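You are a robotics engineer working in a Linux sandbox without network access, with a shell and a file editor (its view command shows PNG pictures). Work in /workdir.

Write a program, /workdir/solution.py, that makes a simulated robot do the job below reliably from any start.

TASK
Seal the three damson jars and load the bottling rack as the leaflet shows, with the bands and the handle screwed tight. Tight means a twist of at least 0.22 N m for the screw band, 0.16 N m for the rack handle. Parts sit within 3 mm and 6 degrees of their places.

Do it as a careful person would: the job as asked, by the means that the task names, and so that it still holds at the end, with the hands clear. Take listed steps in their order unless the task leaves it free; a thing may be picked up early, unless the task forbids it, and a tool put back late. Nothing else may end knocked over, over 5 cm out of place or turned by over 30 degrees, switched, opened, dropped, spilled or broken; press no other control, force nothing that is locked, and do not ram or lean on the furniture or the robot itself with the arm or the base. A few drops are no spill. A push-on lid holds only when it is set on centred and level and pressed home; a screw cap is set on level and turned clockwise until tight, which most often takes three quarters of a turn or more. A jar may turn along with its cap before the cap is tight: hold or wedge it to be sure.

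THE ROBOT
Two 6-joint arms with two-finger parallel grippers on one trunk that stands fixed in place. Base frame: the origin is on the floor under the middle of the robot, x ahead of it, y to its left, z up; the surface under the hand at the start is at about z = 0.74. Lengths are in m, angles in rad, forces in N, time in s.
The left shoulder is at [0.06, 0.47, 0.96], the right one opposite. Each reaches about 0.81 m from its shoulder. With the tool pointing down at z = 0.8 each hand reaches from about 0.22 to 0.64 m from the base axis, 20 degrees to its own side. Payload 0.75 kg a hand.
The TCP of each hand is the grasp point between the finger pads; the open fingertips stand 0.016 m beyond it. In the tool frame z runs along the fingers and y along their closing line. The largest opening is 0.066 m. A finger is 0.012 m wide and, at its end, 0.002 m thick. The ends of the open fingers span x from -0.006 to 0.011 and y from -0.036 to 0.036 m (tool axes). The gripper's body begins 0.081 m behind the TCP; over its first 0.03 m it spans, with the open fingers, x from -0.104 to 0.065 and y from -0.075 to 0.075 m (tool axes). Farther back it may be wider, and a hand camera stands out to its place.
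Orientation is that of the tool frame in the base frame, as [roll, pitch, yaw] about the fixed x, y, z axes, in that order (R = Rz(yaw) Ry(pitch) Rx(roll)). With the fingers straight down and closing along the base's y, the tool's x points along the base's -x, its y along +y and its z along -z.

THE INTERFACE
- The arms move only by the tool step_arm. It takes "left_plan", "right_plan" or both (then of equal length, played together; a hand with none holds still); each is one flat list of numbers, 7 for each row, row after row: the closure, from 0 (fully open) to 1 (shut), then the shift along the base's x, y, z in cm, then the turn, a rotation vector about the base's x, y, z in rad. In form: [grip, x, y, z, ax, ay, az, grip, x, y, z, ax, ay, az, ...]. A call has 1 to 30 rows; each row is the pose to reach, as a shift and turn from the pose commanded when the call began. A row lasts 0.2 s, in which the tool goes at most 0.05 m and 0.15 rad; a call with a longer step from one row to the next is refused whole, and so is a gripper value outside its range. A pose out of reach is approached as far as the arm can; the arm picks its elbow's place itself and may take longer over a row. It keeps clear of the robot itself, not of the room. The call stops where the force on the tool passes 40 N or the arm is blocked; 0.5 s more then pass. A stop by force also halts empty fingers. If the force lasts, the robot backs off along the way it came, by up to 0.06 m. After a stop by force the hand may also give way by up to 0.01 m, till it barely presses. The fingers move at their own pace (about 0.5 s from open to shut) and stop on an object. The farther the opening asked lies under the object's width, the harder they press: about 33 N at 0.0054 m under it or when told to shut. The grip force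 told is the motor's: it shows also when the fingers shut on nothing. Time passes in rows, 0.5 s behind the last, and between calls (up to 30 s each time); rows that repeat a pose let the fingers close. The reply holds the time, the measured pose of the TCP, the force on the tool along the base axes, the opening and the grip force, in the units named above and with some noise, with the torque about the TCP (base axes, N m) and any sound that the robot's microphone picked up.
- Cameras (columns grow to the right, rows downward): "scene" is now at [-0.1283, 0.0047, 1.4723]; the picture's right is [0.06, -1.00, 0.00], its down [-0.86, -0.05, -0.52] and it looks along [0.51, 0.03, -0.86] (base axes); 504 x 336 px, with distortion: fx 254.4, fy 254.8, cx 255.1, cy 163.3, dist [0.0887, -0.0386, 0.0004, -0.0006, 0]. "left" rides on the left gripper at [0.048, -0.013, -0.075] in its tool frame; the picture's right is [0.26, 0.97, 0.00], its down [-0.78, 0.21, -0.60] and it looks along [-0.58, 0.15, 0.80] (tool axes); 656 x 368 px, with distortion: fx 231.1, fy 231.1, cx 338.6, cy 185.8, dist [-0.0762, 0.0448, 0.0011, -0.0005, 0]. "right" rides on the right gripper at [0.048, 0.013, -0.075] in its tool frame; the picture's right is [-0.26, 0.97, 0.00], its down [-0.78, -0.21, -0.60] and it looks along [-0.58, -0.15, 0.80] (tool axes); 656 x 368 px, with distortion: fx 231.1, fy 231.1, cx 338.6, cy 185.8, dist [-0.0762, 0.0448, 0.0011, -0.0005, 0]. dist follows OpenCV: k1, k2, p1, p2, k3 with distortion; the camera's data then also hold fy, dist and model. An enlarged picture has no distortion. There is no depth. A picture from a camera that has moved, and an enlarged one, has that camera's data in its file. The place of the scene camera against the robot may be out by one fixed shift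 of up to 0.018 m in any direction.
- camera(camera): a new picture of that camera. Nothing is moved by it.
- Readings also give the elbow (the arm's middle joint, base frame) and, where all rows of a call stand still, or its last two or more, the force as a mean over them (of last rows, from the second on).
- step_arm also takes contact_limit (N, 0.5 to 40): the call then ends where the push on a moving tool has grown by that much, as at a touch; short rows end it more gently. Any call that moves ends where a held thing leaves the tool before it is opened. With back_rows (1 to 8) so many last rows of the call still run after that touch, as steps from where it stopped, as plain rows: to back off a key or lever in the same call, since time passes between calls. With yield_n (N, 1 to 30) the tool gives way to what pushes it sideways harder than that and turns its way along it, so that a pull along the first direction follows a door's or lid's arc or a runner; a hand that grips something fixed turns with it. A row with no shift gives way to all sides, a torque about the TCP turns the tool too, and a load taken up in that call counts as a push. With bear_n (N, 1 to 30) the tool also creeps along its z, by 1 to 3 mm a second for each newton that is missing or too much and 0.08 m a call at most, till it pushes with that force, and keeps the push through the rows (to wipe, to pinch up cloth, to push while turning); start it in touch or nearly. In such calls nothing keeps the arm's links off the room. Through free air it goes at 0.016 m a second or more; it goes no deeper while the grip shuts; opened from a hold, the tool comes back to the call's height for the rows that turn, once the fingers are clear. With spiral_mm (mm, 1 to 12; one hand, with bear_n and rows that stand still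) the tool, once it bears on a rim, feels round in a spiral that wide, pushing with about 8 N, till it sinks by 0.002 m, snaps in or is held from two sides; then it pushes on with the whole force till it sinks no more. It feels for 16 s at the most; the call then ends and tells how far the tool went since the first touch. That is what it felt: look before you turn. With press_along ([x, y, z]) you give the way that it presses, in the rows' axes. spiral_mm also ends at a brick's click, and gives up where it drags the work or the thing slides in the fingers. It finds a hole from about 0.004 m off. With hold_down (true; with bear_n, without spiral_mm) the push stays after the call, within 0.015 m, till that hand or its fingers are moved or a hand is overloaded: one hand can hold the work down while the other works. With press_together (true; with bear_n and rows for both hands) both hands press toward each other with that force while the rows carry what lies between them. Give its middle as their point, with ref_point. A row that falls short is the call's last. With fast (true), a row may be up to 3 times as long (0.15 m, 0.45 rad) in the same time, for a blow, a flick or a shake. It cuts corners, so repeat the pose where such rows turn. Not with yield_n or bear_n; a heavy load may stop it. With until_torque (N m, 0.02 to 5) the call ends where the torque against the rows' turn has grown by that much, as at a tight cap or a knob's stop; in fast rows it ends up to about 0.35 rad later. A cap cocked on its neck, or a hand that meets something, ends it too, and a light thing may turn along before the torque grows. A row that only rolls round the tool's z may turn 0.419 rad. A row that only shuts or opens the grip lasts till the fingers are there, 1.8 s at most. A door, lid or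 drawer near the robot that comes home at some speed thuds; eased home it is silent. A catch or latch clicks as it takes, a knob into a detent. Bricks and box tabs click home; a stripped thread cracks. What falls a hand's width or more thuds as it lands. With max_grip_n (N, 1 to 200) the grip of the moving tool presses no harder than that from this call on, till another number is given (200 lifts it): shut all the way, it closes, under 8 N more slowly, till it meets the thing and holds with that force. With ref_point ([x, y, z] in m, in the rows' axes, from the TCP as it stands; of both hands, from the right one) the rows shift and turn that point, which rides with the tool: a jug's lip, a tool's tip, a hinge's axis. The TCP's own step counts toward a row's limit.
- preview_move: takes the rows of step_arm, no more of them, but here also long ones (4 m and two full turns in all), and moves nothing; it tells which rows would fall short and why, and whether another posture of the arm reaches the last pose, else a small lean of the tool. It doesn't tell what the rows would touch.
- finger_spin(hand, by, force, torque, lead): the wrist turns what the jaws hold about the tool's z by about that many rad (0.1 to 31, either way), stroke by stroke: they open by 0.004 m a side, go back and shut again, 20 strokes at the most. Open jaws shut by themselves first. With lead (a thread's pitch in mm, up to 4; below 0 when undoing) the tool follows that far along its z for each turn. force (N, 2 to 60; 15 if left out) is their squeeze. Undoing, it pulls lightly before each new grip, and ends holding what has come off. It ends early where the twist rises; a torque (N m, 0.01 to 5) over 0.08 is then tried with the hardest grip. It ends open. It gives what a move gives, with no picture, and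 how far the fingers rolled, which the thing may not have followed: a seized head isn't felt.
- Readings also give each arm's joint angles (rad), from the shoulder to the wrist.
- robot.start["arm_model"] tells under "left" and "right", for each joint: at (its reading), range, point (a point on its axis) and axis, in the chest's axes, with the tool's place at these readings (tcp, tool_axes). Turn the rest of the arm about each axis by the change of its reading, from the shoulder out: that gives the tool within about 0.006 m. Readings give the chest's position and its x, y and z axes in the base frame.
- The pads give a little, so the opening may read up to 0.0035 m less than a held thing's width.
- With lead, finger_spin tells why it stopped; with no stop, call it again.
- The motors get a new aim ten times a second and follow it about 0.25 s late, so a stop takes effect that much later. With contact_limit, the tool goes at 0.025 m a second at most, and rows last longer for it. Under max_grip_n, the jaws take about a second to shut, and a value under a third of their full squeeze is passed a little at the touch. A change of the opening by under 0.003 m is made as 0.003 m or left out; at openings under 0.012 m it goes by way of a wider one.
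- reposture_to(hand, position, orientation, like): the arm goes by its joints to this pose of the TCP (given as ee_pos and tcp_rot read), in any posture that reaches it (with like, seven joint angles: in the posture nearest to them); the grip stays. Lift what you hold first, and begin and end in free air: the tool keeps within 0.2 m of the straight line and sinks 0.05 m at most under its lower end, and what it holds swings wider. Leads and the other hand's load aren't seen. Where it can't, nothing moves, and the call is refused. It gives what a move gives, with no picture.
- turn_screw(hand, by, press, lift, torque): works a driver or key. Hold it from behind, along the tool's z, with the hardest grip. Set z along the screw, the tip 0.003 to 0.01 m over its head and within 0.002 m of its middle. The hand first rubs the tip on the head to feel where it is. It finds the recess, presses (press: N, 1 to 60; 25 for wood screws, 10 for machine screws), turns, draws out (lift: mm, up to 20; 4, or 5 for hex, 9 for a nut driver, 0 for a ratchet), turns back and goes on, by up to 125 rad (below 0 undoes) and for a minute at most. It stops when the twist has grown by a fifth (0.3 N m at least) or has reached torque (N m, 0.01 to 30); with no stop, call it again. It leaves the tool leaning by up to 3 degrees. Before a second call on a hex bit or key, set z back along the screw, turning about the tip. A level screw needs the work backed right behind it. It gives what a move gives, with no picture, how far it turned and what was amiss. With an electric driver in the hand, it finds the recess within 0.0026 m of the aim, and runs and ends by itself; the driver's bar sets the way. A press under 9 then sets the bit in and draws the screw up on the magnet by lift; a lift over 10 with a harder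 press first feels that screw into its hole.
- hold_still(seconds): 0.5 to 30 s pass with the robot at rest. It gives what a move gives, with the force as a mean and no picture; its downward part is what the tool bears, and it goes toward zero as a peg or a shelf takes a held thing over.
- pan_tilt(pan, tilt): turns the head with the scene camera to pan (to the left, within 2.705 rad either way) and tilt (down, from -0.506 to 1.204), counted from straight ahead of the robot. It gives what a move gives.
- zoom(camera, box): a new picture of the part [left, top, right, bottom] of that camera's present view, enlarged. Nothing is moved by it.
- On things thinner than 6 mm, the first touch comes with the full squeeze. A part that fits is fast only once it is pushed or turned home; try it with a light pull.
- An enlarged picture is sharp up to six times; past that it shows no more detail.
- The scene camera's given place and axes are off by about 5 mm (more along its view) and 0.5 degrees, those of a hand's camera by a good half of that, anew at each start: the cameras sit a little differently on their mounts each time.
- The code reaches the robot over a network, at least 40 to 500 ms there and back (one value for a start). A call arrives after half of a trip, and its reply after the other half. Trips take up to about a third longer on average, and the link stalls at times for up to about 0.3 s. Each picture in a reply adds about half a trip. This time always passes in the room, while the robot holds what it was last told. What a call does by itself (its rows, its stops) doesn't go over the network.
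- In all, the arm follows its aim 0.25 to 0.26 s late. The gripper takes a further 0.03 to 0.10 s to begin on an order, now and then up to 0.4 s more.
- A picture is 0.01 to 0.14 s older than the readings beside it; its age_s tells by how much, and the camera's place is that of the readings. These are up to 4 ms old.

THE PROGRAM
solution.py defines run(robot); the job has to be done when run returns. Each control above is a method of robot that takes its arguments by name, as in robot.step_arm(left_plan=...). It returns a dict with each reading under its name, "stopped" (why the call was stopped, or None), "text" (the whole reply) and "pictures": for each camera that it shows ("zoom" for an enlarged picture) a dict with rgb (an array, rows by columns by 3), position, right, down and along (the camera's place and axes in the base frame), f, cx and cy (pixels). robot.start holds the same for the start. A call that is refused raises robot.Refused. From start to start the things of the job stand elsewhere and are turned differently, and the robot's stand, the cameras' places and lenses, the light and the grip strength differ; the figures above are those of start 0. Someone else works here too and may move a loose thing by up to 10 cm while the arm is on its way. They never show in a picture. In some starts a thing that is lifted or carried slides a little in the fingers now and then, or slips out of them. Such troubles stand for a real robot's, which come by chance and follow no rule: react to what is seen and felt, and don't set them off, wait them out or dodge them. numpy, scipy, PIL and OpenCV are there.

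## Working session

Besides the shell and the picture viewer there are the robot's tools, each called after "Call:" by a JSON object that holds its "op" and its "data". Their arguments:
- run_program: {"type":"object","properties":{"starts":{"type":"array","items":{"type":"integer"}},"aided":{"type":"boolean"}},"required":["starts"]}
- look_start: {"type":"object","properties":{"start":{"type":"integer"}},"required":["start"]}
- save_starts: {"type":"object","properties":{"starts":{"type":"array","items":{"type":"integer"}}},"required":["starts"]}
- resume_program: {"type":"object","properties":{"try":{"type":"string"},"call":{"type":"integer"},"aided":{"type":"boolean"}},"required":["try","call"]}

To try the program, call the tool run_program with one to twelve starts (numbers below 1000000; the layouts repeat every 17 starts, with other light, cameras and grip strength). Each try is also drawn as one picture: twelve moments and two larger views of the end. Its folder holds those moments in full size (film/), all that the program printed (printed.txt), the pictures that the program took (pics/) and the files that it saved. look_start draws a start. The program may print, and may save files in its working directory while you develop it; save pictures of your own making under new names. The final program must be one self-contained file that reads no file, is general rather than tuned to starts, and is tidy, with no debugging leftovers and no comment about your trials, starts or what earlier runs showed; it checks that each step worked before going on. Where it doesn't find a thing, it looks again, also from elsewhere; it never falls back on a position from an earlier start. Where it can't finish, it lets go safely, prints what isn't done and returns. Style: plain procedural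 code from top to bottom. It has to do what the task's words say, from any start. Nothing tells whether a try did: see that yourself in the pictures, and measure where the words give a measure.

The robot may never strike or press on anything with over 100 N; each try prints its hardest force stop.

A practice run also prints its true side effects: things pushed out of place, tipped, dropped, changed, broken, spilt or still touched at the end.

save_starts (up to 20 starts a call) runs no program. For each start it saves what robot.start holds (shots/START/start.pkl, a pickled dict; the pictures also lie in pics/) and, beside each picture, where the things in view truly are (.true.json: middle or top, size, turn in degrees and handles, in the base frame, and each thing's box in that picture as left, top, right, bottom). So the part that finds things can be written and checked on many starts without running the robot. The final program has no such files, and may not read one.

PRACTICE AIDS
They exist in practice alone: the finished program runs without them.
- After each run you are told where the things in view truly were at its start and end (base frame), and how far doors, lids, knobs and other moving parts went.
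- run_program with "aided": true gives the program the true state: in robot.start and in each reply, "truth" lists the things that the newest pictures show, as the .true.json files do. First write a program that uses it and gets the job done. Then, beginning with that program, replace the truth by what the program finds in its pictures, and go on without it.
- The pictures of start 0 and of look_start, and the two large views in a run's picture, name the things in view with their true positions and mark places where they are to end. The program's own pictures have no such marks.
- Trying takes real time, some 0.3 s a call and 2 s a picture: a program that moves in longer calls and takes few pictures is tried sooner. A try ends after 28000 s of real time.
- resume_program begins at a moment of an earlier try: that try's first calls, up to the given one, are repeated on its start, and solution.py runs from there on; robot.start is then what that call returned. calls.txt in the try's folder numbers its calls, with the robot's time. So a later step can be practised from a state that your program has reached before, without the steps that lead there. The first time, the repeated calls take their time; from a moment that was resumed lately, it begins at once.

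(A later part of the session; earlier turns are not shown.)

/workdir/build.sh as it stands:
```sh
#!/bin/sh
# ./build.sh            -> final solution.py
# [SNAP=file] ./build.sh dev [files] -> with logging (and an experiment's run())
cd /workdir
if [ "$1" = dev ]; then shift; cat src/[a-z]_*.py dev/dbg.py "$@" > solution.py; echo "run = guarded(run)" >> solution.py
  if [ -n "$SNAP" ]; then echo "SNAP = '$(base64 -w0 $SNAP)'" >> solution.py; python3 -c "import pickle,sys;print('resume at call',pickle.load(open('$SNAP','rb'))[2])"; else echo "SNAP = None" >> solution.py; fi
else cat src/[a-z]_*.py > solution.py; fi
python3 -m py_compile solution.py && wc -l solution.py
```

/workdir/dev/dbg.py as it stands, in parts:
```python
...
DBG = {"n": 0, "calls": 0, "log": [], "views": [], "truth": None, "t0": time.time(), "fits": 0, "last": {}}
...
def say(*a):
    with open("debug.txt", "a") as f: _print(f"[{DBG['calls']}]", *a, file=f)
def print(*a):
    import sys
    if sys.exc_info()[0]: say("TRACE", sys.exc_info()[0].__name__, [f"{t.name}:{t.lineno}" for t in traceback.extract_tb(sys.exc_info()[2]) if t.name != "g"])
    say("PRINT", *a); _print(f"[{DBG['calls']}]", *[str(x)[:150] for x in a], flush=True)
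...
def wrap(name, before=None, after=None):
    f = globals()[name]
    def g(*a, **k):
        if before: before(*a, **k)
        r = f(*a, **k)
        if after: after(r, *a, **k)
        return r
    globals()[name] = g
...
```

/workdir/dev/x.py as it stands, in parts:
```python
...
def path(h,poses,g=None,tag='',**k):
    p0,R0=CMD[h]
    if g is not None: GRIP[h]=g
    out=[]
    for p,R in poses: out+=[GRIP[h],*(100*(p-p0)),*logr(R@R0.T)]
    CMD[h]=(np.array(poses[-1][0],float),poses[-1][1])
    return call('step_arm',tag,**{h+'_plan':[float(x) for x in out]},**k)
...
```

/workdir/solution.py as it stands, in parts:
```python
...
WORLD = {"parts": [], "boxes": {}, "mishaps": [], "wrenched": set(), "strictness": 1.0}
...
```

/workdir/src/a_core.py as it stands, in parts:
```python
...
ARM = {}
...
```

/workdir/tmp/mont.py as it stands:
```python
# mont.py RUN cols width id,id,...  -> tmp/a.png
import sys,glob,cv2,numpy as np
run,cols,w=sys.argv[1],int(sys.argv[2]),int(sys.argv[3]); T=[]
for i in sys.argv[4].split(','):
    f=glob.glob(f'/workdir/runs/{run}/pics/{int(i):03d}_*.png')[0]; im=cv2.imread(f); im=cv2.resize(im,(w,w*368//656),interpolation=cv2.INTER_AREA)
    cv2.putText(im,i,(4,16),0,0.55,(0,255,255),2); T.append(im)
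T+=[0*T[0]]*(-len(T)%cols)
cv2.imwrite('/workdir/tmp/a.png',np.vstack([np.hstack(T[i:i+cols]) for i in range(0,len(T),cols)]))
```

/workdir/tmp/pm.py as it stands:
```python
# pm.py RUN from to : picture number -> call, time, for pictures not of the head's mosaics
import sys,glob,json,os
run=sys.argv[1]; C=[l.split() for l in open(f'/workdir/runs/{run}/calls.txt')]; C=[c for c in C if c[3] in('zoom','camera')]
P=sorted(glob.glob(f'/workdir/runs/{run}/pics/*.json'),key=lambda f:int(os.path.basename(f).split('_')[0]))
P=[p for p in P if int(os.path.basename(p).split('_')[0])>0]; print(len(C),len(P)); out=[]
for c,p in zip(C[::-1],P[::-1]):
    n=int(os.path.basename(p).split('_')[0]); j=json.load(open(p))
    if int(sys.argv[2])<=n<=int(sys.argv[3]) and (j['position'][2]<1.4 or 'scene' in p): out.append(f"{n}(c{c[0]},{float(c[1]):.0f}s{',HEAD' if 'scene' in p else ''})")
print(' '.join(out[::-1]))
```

View /workdir/runs/047_start213/film.png

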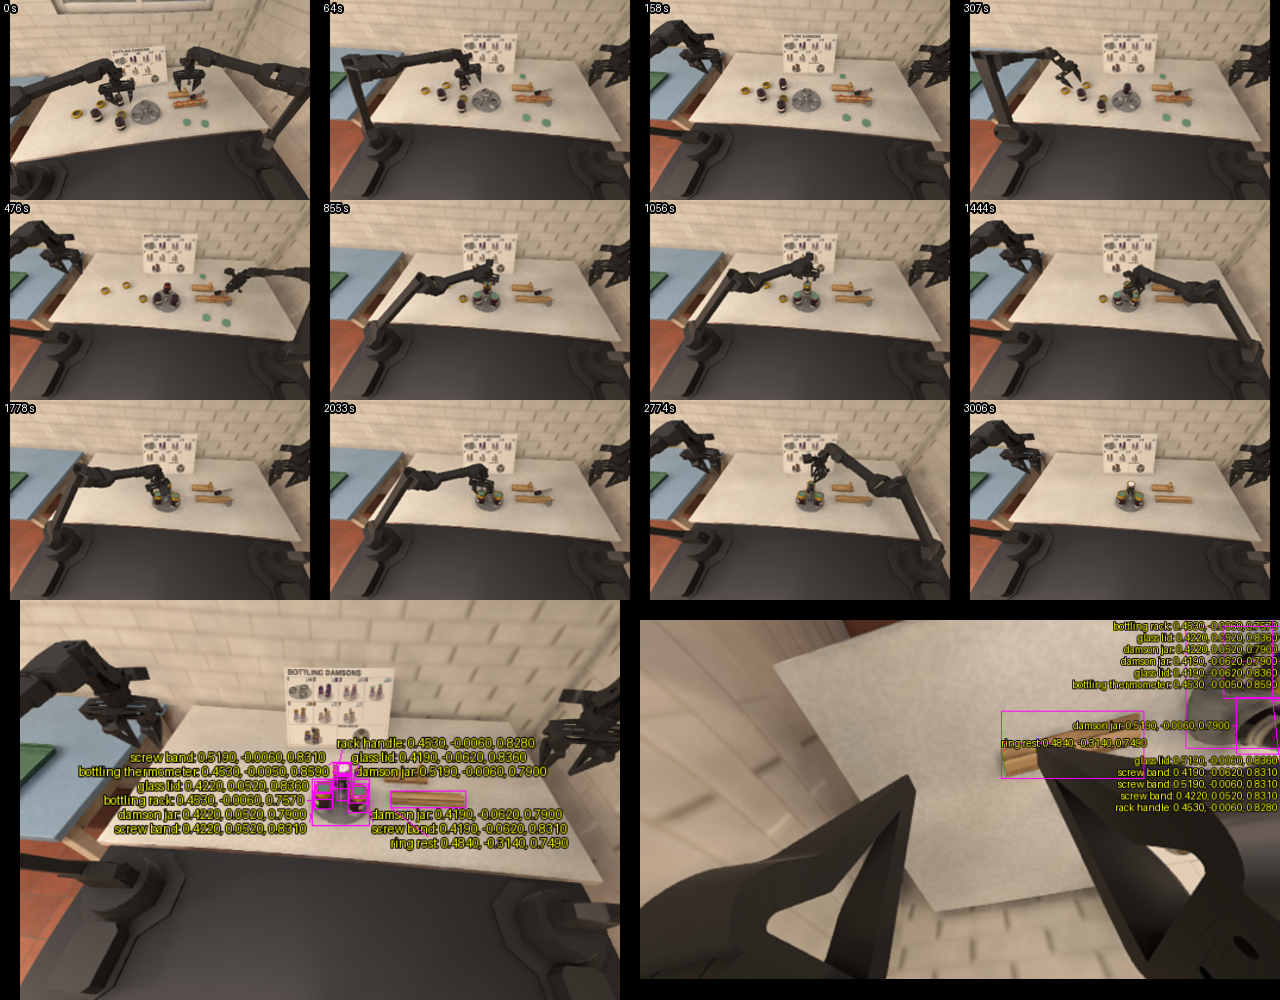

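```bash
cd /workdir && cat > tmp/seg.py <<'EOF'
# seg.py RUN : long runs of step_arm (>=14) and head surveys, with the picture number that follows
import sys,glob,re,os
run=sys.argv[1]; C=[l.split() for l in open(f'/workdir/runs/{run}/calls.txt')]
pics=sorted(int(os.path.basename(f).split('_')[0]) for f in glob.glob(f'/workdir/runs/{run}/pics/*.png'))
out=[];n=0;k=0;last=None
for c in C:
    name=c[3]
    if name in('zoom','camera'):
        if n>=int(sys.argv[2]): out.append(f"{n}st@c{c[0]},{float(c[1]):.0f}s")
        if last==name and not out[-1:]==['HEAD']: out.append('HEAD')
        n=0
    elif name=='step_arm': n+=1
    elif name=='reposture_to': out.append(f'REP@c{c[0]}')
    last=name if not(last==name and False) else None
print(' '.join(out))
EOF
python3 tmp/seg.py 047_start213 14; echo; python3 tmp/seg.py 047_start211 14; echo;  python3 tmp/seg.py 047_start216 30
```

```text
REP@c1 REP@c2 HEAD 14st@c158,358s HEAD 14st@c485,1025s 14st@c564,1176s 23st@c590,1222s 19st@c677,1420s 21st@c701,1476s 14st@c718,1518s 16st@c737,1551s 22st@c829,1747s 22st@c854,1806s 15st@c872,1842s REP@c895 23st@c899,1900s HEAD 24st@c990,2071s 21st@c1014,2127s 16st@c1033,2173s 31st@c1067,2233s HEAD 28st@c1146,2398s 16st@c1174,2464s 14st@c1191,2499s 16st@c1239,2603s 15st@c1287,2705s 14st@c1320,2775s 28st@c1366,2855s HEAD

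REP@c1 REP@c2 HEAD 15st@c207,434s 16st@c240,500s 14st@c348,716s 17st@c401,828s 14st@c418,864s 25st@c446,922s 16st@c465,958s 22st@c490,997s 22st@c545,1110s 22st@c570,1164s 14st@c587,1196s 28st@c618,1243s 16st@c646,1298s 16st@c693,1381s 21st@c724,1447s 19st@c746,1497s 17st@c766,1534s 17st@c786,1566s HEAD 26st@c870,1740s 21st@c901,1808s 21st@c925,1863s 22st@c950,1917s 41st@c1010,2016s HEAD

REP@c1 REP@c2 HEAD REP@c359 HEAD 34st@c1134,2371s HEAD
```

```bash
cd /workdir && python3 tmp/pm.py 047_start213 880 1000 | cut -c1-700; python3 - <<'EOF'
C=[l.split() for l in open('/workdir/runs/047_start213/calls.txt')]
prev=0;out=''
for c in C[470:1080]:
    t=float(c[1]); d=t-prev; prev=t
    out+={'zoom':'z','camera':'c','step_arm':'.','reposture_to':'R'}.get(c[3],'?')+(f'[{c[0]}:{d:.0f}s]' if d>8 else '')
print(out)
EOF
```

```text
297 297
886(c829,1747s) 888(c831,1749s) 912(c854,1806s) 914(c856,1808s) 930(c872,1842s) 932(c874,1844s) 958(c899,1900s,HEAD) 976(c917,1920s) 980(c921,1931s,HEAD) 997(c938,1947s) 1000(c941,1957s)
.[471:996s].............z.z.............z.z.............z.z...........z.z.............z.z..............z.z.......................z...z.z......z.......z........z.........z.......z......z...z.....z.z...................z.z.....................z.z...........[714:9s]...z.z................z..z.z.....z.........z.........z...........z.......z........z...z..z.z......................z.z......................z.z...............z.z....................R...czzzzzzzzzzzzzzz..z...czzzzzzzzzzzzzzz.[937:9s]z..z.z..z.z...........z..z.z........................z.z.....................z.z.............[1029:9s]...z.z...............................z.[1068:9s]..z.z.....z.
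```

```bash
cd /workdir && ls runs/047_start213/pics | grep png | awk -F_ '$1+0>=885 && $1+0<=1003' | tr '\n' ' ' | cut -c1-900; python3 tmp/mont.py 047_start213 3 500 914,930,932,958,976,980,997,1000
```

```text
1000_zoom.png 1002_zoom.png 886_zoom.png 888_zoom.png 912_zoom.png 914_zoom.png 930_zoom.png 932_zoom.png 958_scene.png 959_zoom.png 960_zoom.png 961_zoom.png 962_zoom.png 963_zoom.png 964_zoom.png 965_zoom.png 966_zoom.png 967_zoom.png 968_zoom.png 969_zoom.png 970_zoom.png 971_zoom.png 972_zoom.png 973_zoom.png 976_zoom.png 980_scene.png 981_zoom.png 982_zoom.png 983_zoom.png 984_zoom.png 985_zoom.png 986_zoom.png 987_zoom.png 988_zoom.png 989_zoom.png 990_zoom.png 991_zoom.png 992_zoom.png 993_zoom.png 994_zoom.png 995_zoom.png 997_zoom.png 
```

View /workdir/tmp/a.png

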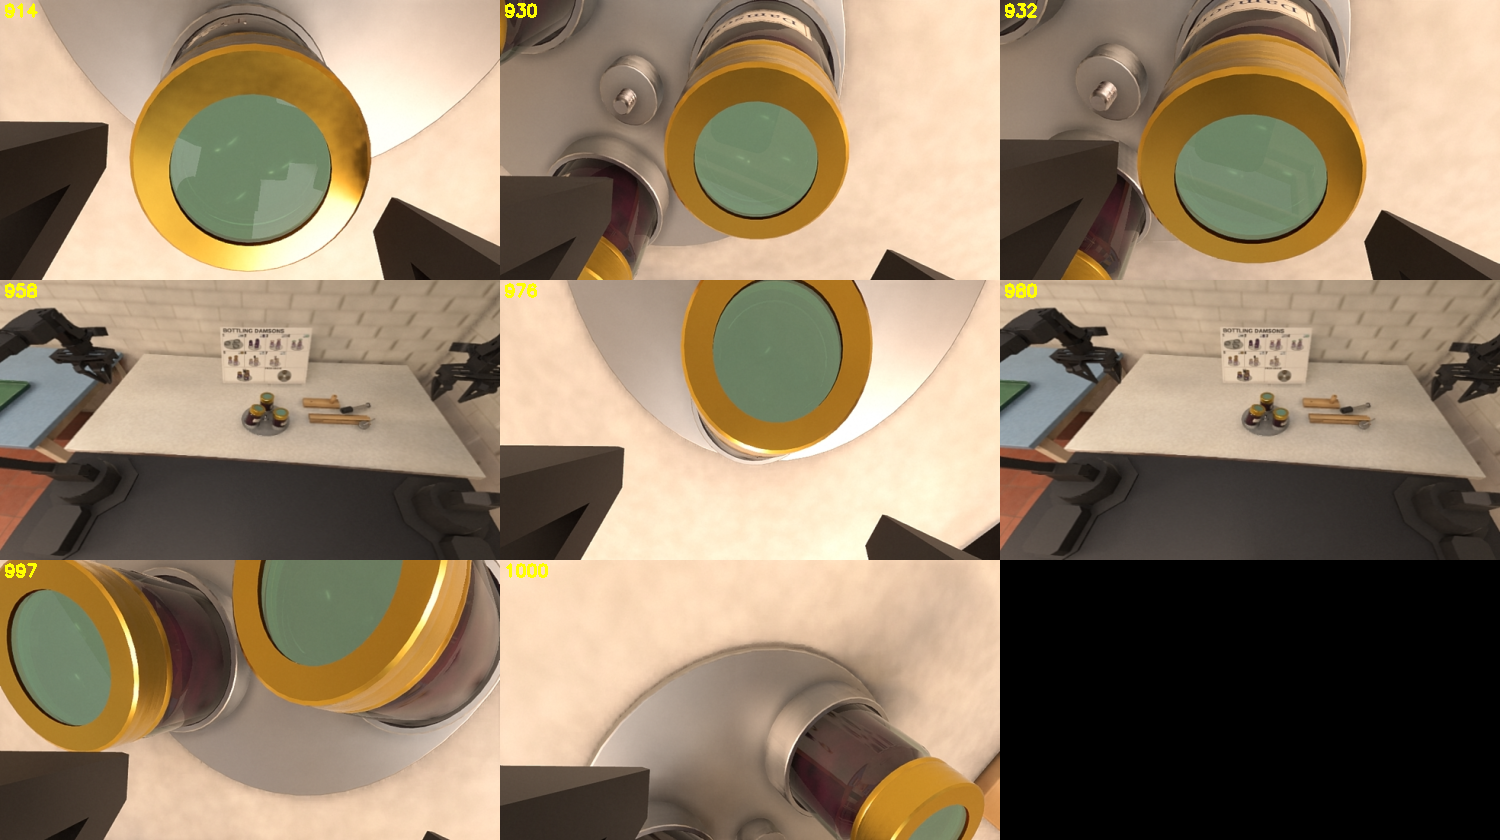

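```bash
cd /workdir && for s in 215 216 214; do python3 - <<EOF
C=[l.split() for l in open('/workdir/runs/047_start$s/calls.txt')]
print($s,''.join({'zoom':'z','camera':'c','step_arm':'.','reposture_to':'R'}.get(c[3],'?')+(f'[{c[0]}]' if c[3]=='camera' and int(c[0])>70 else '') for c in C[70:430]))
EOF
done; python3 tmp/pm.py 047_start215 110 230 | cut -c1-600;  python3 tmp/pm.py 047_start216 110 260 | cut -c1-700
```

```text
215 zzzzc[75]zzzzzzzzzzzzzzz.z.z...z.z....z.z........c[116]zzzzzzzzzzzzzzz..z.z......z.z............................z..z.z.......z.z...........z.........z..z.z......z.z.........z...z.z.......z............z..z.z.....z.........z....z.z.......z...............z..z.z..........z.....z...z...z.z......z........z...z....z.z.......z......z...z..z.z.......z...............z......z..
216 zzzzzzc[77]zzzzzzzzzzzzzzz.z.z.z.z...z.z.......z.z.............z..z.z......z.z............z....z.z........c[173]zzzzzzzzzzzzzzz.z.z...z.z......z.z.................z..z.z.......z...............z..z.z......z........z..z........z..z.z.......z.....z..z.z..z.z........z.....z...z.z......z.....z....z.z.R...c[363]zzzzzzzzzzzzzzz..z.z........z..........z...z..z.z......z...........
214 zzzc[74]zzzzzzzzzzzzzzz.z.z..z..z..z.z.....z.z...........z..z.z......z.z...........z..z.z......z.z..............z..z.z........z..........z...z.z......z............z....z.z...........z............z...z.z........z................z...z...c[302]zzzzzzzzzzzzzzz.z...z.z.......z...................z...z....z.z.......z....z...z...z.z.......z..............z...z..z.z...........
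217 217
114(c98,188s) 117(c100,194s) 123(c105,222s) 125(c107,225s) 136(c116,244s,HEAD) 155(c134,264s) 157(c136,268s) 165(c143,284s) 167(c145,287s) 199(c174,330s) 203(c177,344s) 205(c179,346s) 214(c187,364s) 216(c189,366s) 229(c201,388s)
262 262
113(c94,169s) 115(c96,173s) 118(c98,194s) 120(c100,199s) 125(c104,224s) 127(c106,226s) 137(c114,246s) 139(c116,249s) 155(c130,274s) 159(c133,288s) 161(c135,291s) 169(c142,306s) 171(c144,309s) 185(c157,332s) 191(c162,352s) 193(c164,356s) 203(c173,377s,HEAD) 220(c190,393s) 223(c192,398s) 228(c196,420s) 230(c198,423s) 237(c205,440s) 240(c207,443s) 259(c225,474s)
```

```bash
cd /workdir && python3 tmp/mont.py 047_start215 3 480 123,125,136,157,165,167 && cp tmp/a.png tmp/b.png && python3 tmp/mont.py 047_start216 3 480 191,193,203,223,228,230 && python3 -c "
import cv2,numpy as np
cv2.imwrite('tmp/a.png',np.vstack([cv2.imread('tmp/b.png'),cv2.imread('tmp/a.png')]))"
```

```text
(no output)
```

View /workdir/tmp/a.png

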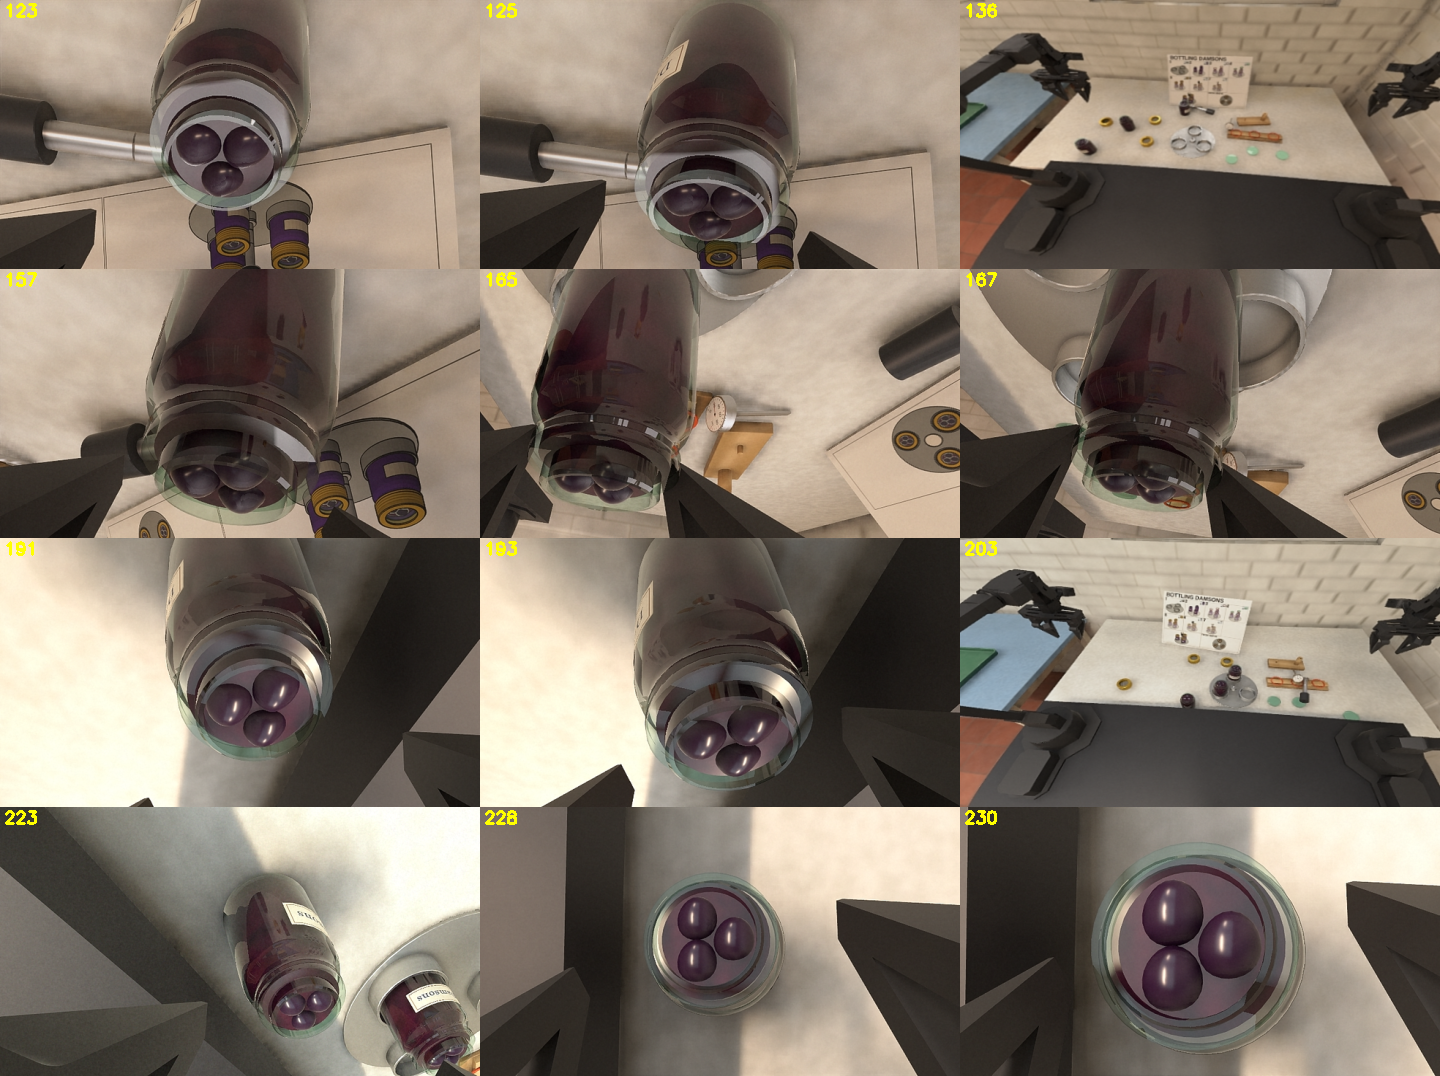

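```bash
cd /workdir && cat runs/04[0-6]_*/debug.txt | grep "gripped jar" | sed 's/.*width \(0.0[0-9][0-9]\).*/\1/' | sort | uniq -c | tr '\n' ' '; echo; grep -l "missed the jar" runs/0[34]*/printed.txt | tr '\n' ' '; echo; cat runs/04[0-6]_*/debug.txt | grep "gripped jar" | python3 -c "
import sys,re,numpy as np
E=[];O=[]
for l in sys.stdin:
    m=re.search(r'err \[(.*?)\].*off \[(.*?)\]',l)
    if m: E.append([float(x) for x in m[1].split(',')]); O.append([float(x) for x in m[2].split()])
E=np.array(E);O=np.array(O);print(len(E),np.percentile(E[:,2],[0,5,50,95,100]),np.percentile(O[:,2],[0,5,50,95,100]))"; grep -h -B6 "missed the jar" runs/0[34]*/debug.txt | cut -c1-170 | tail -24
```

```text
     22 0.050      92 0.051      18 0.052 
runs/047_start215/printed.txt runs/047_start216/printed.txt 
132 [-2.4   -0.445  1.1    2.49   4.7  ] [-1.  -0.8  0.2  0.9  1.2]
```

```bash
cd /workdir && cat > dev/drill4.py <<'EOF'
_load4 = load
def load(kind):
    if kind in ("jar", "ring"): _load4(kind)
wrap("holds", None, lambda r, hand, grip: r or say("NOT HOLDING", ARM[hand]["width"], DBG["last"].get(hand + "_grasp_force")))
wrap("no_room", None, lambda r, text: say("NO ROOM", text, WORLD["grazing"]))
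EOF
./build.sh dev dev/drill4.py
```

```text
2619 solution.py
```

Call:
{"op": "run_program", "data": {"starts": [215,216,217], "aided": true}}

```text
start 215: the program ran to its end; ended at 601 s after 300 calls; force stops 0; side effects: none; picture: runs/048_start215/film.png
truly, at the start (base frame, m): bottling rack middle [0.387, 0.113, 0.757], turned -93.0 degrees; damson jar middle [0.601, 0.181, 0.786], turned -32.0 degrees; rubber ring middle [0.451, -0.088, 0.759], turned -93.0 degrees; glass lid middle [0.29, -0.067, 0.745], turned 9.0 degrees; damson jar middle [0.451, 0.433, 0.786], turned 66.0 degrees; rubber ring middle [0.447, -0.173, 0.759], turned -93.0 degrees; glass lid middle [0.349, -0.16, 0.745], turned -85.0 degrees; damson jar middle [0.286, 0.551, 0.786], turned -101.0 degrees; rubber ring middle [0.442, -0.258, 0.759], turned -93.0 degrees; glass lid middle [0.335, -0.283, 0.745], turned -41.0 degrees; bottling thermometer middle [0.534, -0.06, 0.755], turned -34.0 degrees; screw band middle [0.48, 0.559, 0.751], turned -130.0 degrees; screw band middle [0.36, 0.321, 0.751], turned 135.0 degrees; screw band middle [0.517, 0.322, 0.751], turned 132.0 degrees; rack handle middle [0.628, 0.092, 0.756], turned 152.0 degrees; ring rest middle [0.447, -0.173, 0.749], turned -93.0 degrees
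truly, at the end (base frame, m): bottling rack middle [0.387, 0.113, 0.757], turned -93.0 degrees; damson jar middle [0.454, 0.11, 0.79], turned -77.0 degrees; rubber ring middle [0.357, 0.171, 0.829], turned -171.0 degrees; glass lid middle [0.29, -0.067, 0.745], turned 9.0 degrees; damson jar middle [0.357, 0.171, 0.79], turned 35.0 degrees; rubber ring middle [0.352, 0.056, 0.829], turned -87.0 degrees; glass lid middle [0.349, -0.16, 0.745], turned -85.0 degrees; damson jar middle [0.352, 0.057, 0.79], turned -175.0 degrees; rubber ring middle [0.454, 0.109, 0.829], turned 24.0 degrees; glass lid middle [0.335, -0.283, 0.745], turned -41.0 degrees; bottling thermometer middle [0.535, -0.061, 0.755], turned -35.0 degrees; screw band middle [0.48, 0.559, 0.751], turned -130.0 degrees; screw band middle [0.36, 0.321, 0.751], turned 135.0 degrees; screw band middle [0.517, 0.322, 0.751], turned 132.0 degrees; rack handle middle [0.628, 0.092, 0.756], turned 152.0 degrees; ring rest middle [0.447, -0.173, 0.749], turned -93.0 degrees
[297] The rack is loaded. Twists felt (N m): .
[300] done jjjrrr t 601.2 real 520 cpu 92 pictures 52

start 216: the program ran to its end; ended at 684 s after 303 calls; force stops 0; side effects: none; picture: runs/048_start216/film.png
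truly, at the start (base frame, m): bottling rack middle [0.341, -0.078, 0.757], turned -91.0 degrees; damson jar middle [0.23, 0.104, 0.786], turned 105.0 degrees; rubber ring middle [0.395, -0.267, 0.759], turned -90.0 degrees; glass lid middle [0.284, -0.242, 0.745], turned 9.0 degrees; damson jar middle [0.24, 0.254, 0.786], turned -120.0 degrees; rubber ring middle [0.393, -0.352, 0.76], turned -87.0 degrees; glass lid middle [0.286, -0.34, 0.745], turned 135.0 degrees; damson jar middle [0.425, 0.352, 0.786], turned 40.0 degrees; rubber ring middle [0.394, -0.437, 0.759], turned -90.0 degrees; glass lid middle [0.233, -0.515, 0.745], turned -170.0 degrees; bottling thermometer middle [0.444, -0.353, 0.762], turned -98.0 degrees; screw band middle [0.527, 0.115, 0.751], turned 43.0 degrees; screw band middle [0.327, 0.397, 0.751], turned -103.0 degrees; screw band middle [0.514, -0.049, 0.751], turned -78.0 degrees; rack handle middle [0.347, -0.366, 0.768], turned -107.0 degrees; ring rest middle [0.394, -0.352, 0.749], turned -90.0 degrees
truly, at the end (base frame, m): bottling rack middle [0.341, -0.078, 0.757], turned -91.0 degrees; damson jar middle [0.307, -0.134, 0.79], turned -30.0 degrees; rubber ring middle [0.307, -0.134, 0.829], turned -134.0 degrees; glass lid middle [0.284, -0.242, 0.745], turned 9.0 degrees; damson jar middle [0.31, -0.02, 0.79], turned 150.0 degrees; rubber ring middle [0.408, -0.079, 0.829], turned -69.0 degrees; glass lid middle [0.286, -0.34, 0.745], turned 135.0 degrees; damson jar middle [0.408, -0.079, 0.79], turned -96.0 degrees; rubber ring middle [0.31, -0.02, 0.829], turned -62.0 degrees; glass lid middle [0.233, -0.515, 0.745], turned -170.0 degrees; bottling thermometer middle [0.272, 0.135, 0.753], turned 48.0 degrees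; screw band middle [0.527, 0.115, 0.751], turned 43.0 degrees; screw band middle [0.327, 0.397, 0.751], turned -103.0 degrees; screw band middle [0.514, -0.049, 0.751], turned -78.0 degrees; rack handle middle [0.532, -0.151, 0.756], turned -84.0 degrees; ring rest middle [0.394, -0.352, 0.749], turned -90.0 degrees
[301] The rack is loaded. Twists felt (N m): .
[303] done jjjrrr t 683.8 real 594 cpu 126 pictures 58

start 217: the program ran to its end; ended at 539 s after 298 calls; force stops 0; side effects: none; picture: runs/048_start217/film.png
truly, at the start (base frame, m): bottling rack middle [0.385, -0.037, 0.757], turned -109.0 degrees; damson jar middle [0.454, 0.173, 0.786], turned -43.0 degrees; rubber ring middle [0.484, -0.277, 0.759], turned -102.0 degrees; glass lid middle [0.73, -0.419, 0.745], turned -94.0 degrees; damson jar middle [0.493, 0.368, 0.786], turned 145.0 degrees; rubber ring middle [0.418, -0.324, 0.765], turned -80.0 degrees; glass lid middle [0.691, -0.328, 0.745], turned -54.0 degrees; damson jar middle [0.405, 0.289, 0.786], turned 91.0 degrees; rubber ring middle [0.449, -0.443, 0.759], turned -102.0 degrees; glass lid middle [0.305, -0.231, 0.745], turned -32.0 degrees; bottling thermometer middle [0.414, -0.284, 0.752], turned 63.0 degrees; screw band middle [0.637, 0.089, 0.751], turned 45.0 degrees; screw band middle [0.353, 0.194, 0.751], turned 34.0 degrees; screw band middle [0.596, -0.002, 0.751], turned 84.0 degrees; rack handle middle [0.611, -0.113, 0.756], turned -178.0 degrees; ring rest middle [0.466, -0.36, 0.749], turned -102.0 degrees
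truly, at the end (base frame, m): bottling rack middle [0.385, -0.037, 0.757], turned -109.0 degrees; damson jar middle [0.372, 0.028, 0.79], turned -60.0 degrees; rubber ring middle [0.336, -0.082, 0.829], turned -87.0 degrees; glass lid middle [0.73, -0.419, 0.745], turned -94.0 degrees; damson jar middle [0.336, -0.081, 0.79], turned 161.0 degrees; rubber ring middle [0.372, 0.028, 0.829], turned 146.0 degrees; glass lid middle [0.691, -0.328, 0.745], turned -54.0 degrees; damson jar middle [0.448, -0.06, 0.79], turned -45.0 degrees; rubber ring middle [0.448, -0.06, 0.829], turned -106.0 degrees; glass lid middle [0.305, -0.231, 0.745], turned -32.0 degrees; bottling thermometer middle [0.414, -0.283, 0.752], turned 62.0 degrees; screw band middle [0.637, 0.089, 0.751], turned 45.0 degrees; screw band middle [0.353, 0.194, 0.751], turned 34.0 degrees; screw band middle [0.596, -0.002, 0.751], turned 84.0 degrees; rack handle middle [0.611, -0.113, 0.756], turned -178.0 degrees; ring rest middle [0.466, -0.36, 0.749], turned -102.0 degrees
[241] Trying again: the thermometer cannot be reached.
[296] The rack is loaded. Twists felt (N m): .
[298] done jjjrrr t 539.4 real 491 cpu 98 pictures 52
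```

```bash
cd /workdir && for s in 215 216; do grep -B5 "gripped jar" runs/048_start$s/debug.txt | grep -v "snap\|^--" | cut -c1-175 | awk 'NR<=18' | grep "PLAN\|gripped\|fit"; done; cat > tmp/r8.py <<'EOF'
exec(open('/workdir/dev/vis.py').read())
import json
print(json.load(open('runs/047_start215/pics/125_zoom.json')).keys())
EOF
python3 tmp/r8.py; grep -n "^def read_view" -A16 src/c_vision.py
```

```text
[108]   fit v22 jar good 0.24 n 652 motion [-0.8  0.1  1.3 -0.2  0.5 -0. ] at [596.6 188.8 787.4]
[108]   fit v22 jar good 0.26 n 656 motion [ 0.8  0.2  0.  -0.8 -0.6  0. ] at [598.2 188.9 788.7]
[108]   fit v22 jar good 0.22 n 639 motion [ 0.1  0.2 -0.1 -1.1 -0.2  0. ] at [600.  188.9 783.5]
[108]   fit v22 jar good 0.26 n 648 motion [-0.   0.2  0.6 -0.4 -0.5  0. ] at [599.9 188.9 786.7]
[108]   fit v22 jar good 0.31 n 649 motion [-0.2  0.2 -0.3 -0.1 -0.4  0. ] at [599.7 188.8 788.3]
[112] gripped jar [597, 186, 786] tilt 0 err [-0.5, 1.6, 0.1] t0 width 0.0513 force 32.5 off [-0.4 -0.7  1. ] moved [0.5 0.1 0. ]
[128] PLAN jar [284, 556, 786] tilt 0 err [2.4, 2.0, -0.1] t0 left lean 0 w 0.053 -> 1
[131]   fit v26 jar good 0.60 n 574 motion [-6.6 -3.3  0.5 -7.6  9.2 -0. ] at [277.7 552.3 786.4]
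[133]   fit v27 jar good 0.61 n 682 motion [-0.1 -0.1  0.7 -4.5  5.4 -0. ] at [277.6 552.2 787.1]
[136] gripped jar [278, 552, 787] tilt 0 err [-4.3, -1.4, 1.1] t0 width 0.0513 force 32.5 off [-1.2  0.4 -0. ] moved [ 0.1 -0.3  0. ]
[195]   fit v36 jar good 0.27 n 661 motion [ 0.7  0.4 -1.6  0.2  0.2 -0. ] at [445.1 439.3 784.6]
[195]   fit v36 jar good 0.28 n 666 motion [ 0.5  0.3 -1.4  0.9 -0.9 -0. ] at [444.9 439.2 787.3]
[195]   fit v36 jar good 0.35 n 657 motion [-0.  -0.8 -0.   1.   0.2 -0. ] at [446.8 438.1 783.7]
[195]   fit v36 jar good 0.34 n 656 motion [ 0.1 -0.6 -2.  -1.   1.   0. ] at [447.  438.3 784.2]
[195]   fit v36 jar good 0.30 n 667 motion [ 0.  -0.7 -0.6  0.2 -0.2 -0. ] at [446.9 438.2 788.1]
[199] gripped jar [444, 436, 786] tilt 0 err [-2.5, -0.2, 0.3] t0 width 0.0506 force 33.0 off [ 0.2 -0.2  1.2] moved [-0.3 -0.2  0.1]
[100] PLAN jar [431, 355, 786] tilt 0 err [1.7, -0.5, -0.1] t0 left lean 35 w 0.053 -> 2
[104]   fit v21 jar good 0.62 n 707 motion [-2.9 -1.1  3.  -4.8 -1.2 -0. ] at [427.7 353.6 788.9]
[106]   fit v22 jar good 0.64 n 741 motion [ 0.5  0.6 -0.1 -2.4 -1.   0. ] at [428.2 354.2 788.8]
[110] gripped jar [428, 354, 789] tilt 0 err [1.3, -1.0, 2.8] t0 width 0.0515 force 29.0 off [-0.6 -0.3  0.6] moved [-0.3  0.1  0.4]
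[129] PLAN jar [245, 257, 786] tilt 0 err [0.9, 0.2, -0.1] t0 left lean 12 w 0.053 -> 0
[132]   fit v26 jar good 0.54 n 613 motion [-0.6  0.4  2.   6.1 -6.7 -0. ] at [244.2 257.8 787.9]
[134]   fit v27 jar good 0.61 n 653 motion [-0.8 -0.5  0.6 -0.4  7.8  0. ] at [243.4 257.3 788.5]
[138] gripped jar [243, 257, 789] tilt 0 err [0.5, -0.9, 2.5] t0 width 0.0511 force 28.9 off [-0.3  0.4  0.2] moved [-0.  -0.2  0.1]
[159]   fit v32 jar good 0.24 n 651 motion [-0.4  0.5 -0.7  0.8 -3.2 -0. ] at [230.7 112.4 784.5]
[159]   fit v32 jar good 0.27 n 658 motion [-0.1 -1.   0.3 -0.6 -0.3  0. ] at [231.  110.9 788. ]
[159]   fit v32 jar good 0.19 n 648 motion [-0.4  0.1  0.3 -0.3 -0.6  0. ] at [233.1 112.  783. ]
[159]   fit v32 jar good 0.17 n 654 motion [ 0.2  0.   0.2 -0.3  0.9  0. ] at [233.7 111.9 785.4]
[159]   fit v32 jar good 0.20 n 660 motion [-0.1 -0.2  0.2 -0.2  0.6  0. ] at [233.5 111.7 788. ]
[162] gripped jar [231, 107, 787] tilt 0 err [-1.8, 0.0, 1.5] t0 width 0.0515 force 29.2 off [-0.8 -0.5  0.1] moved [0.3 0.1 0.5]
dict_keys(['position', 'right', 'down', 'along', 'f', 'cx', 'cy', 'age_s'])
112:def read_view(picture):
113-    """A picture with its camera's data as read; "log" is its smoothed logarithm, "mask" what is not to be used."""
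114-    u, _, vt = np.linalg.svd(np.stack([picture["right"], picture["down"], picture["along"]], 1))
115-    rgb = np.asarray(picture["rgb"])
116-    return {"rgb": rgb, "log": cv2.GaussianBlur(np.log(rgb.astype(np.float32) + 20), (0, 0), 0.8),
117-            "pose": (np.array(picture["position"], float), u @ vt), "mask": np.zeros(rgb.shape[:2], bool),
118-            "fx": picture["f"], "fy": picture.get("fy", picture["f"]), "cx": picture["cx"], "cy": picture["cy"],
119-            "dist": picture.get("dist")}
120-
121-
122-def in_view(view, pixels, border=3):
123-    rows, cols = view["mask"].shape
124-    u, v = pixels[..., 0], pixels[..., 1]
125-    inside = (u > border) & (u < cols - 1 - border) & (v > border) & (v < rows - 1 - border)
126-    inside[inside] = ~view["mask"][v[inside].astype(int), u[inside].astype(int)]
127-    return inside
128-
```

```bash
cd /workdir && ./build.sh && python3 tmp/lint.py | tail -20; wc solution.py; ls bak
```

```text
2476 solution.py
unused []
shadows inverse {'lift'}
shadows gravity_levers {'twist'}
shadows drive {'run'}
shadows best_stroke {'run'}
[]
  2476  16790 122426 solution.py
01
02
03
04
05
06
07
08
09
10
11
12
13
14
```

```bash
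cd /workdir && mkdir -p bak/15 && cp -r src solution.py bak/15/ && grep -n "truth\|open(" solution.py | head
```

```text
(no output)
```

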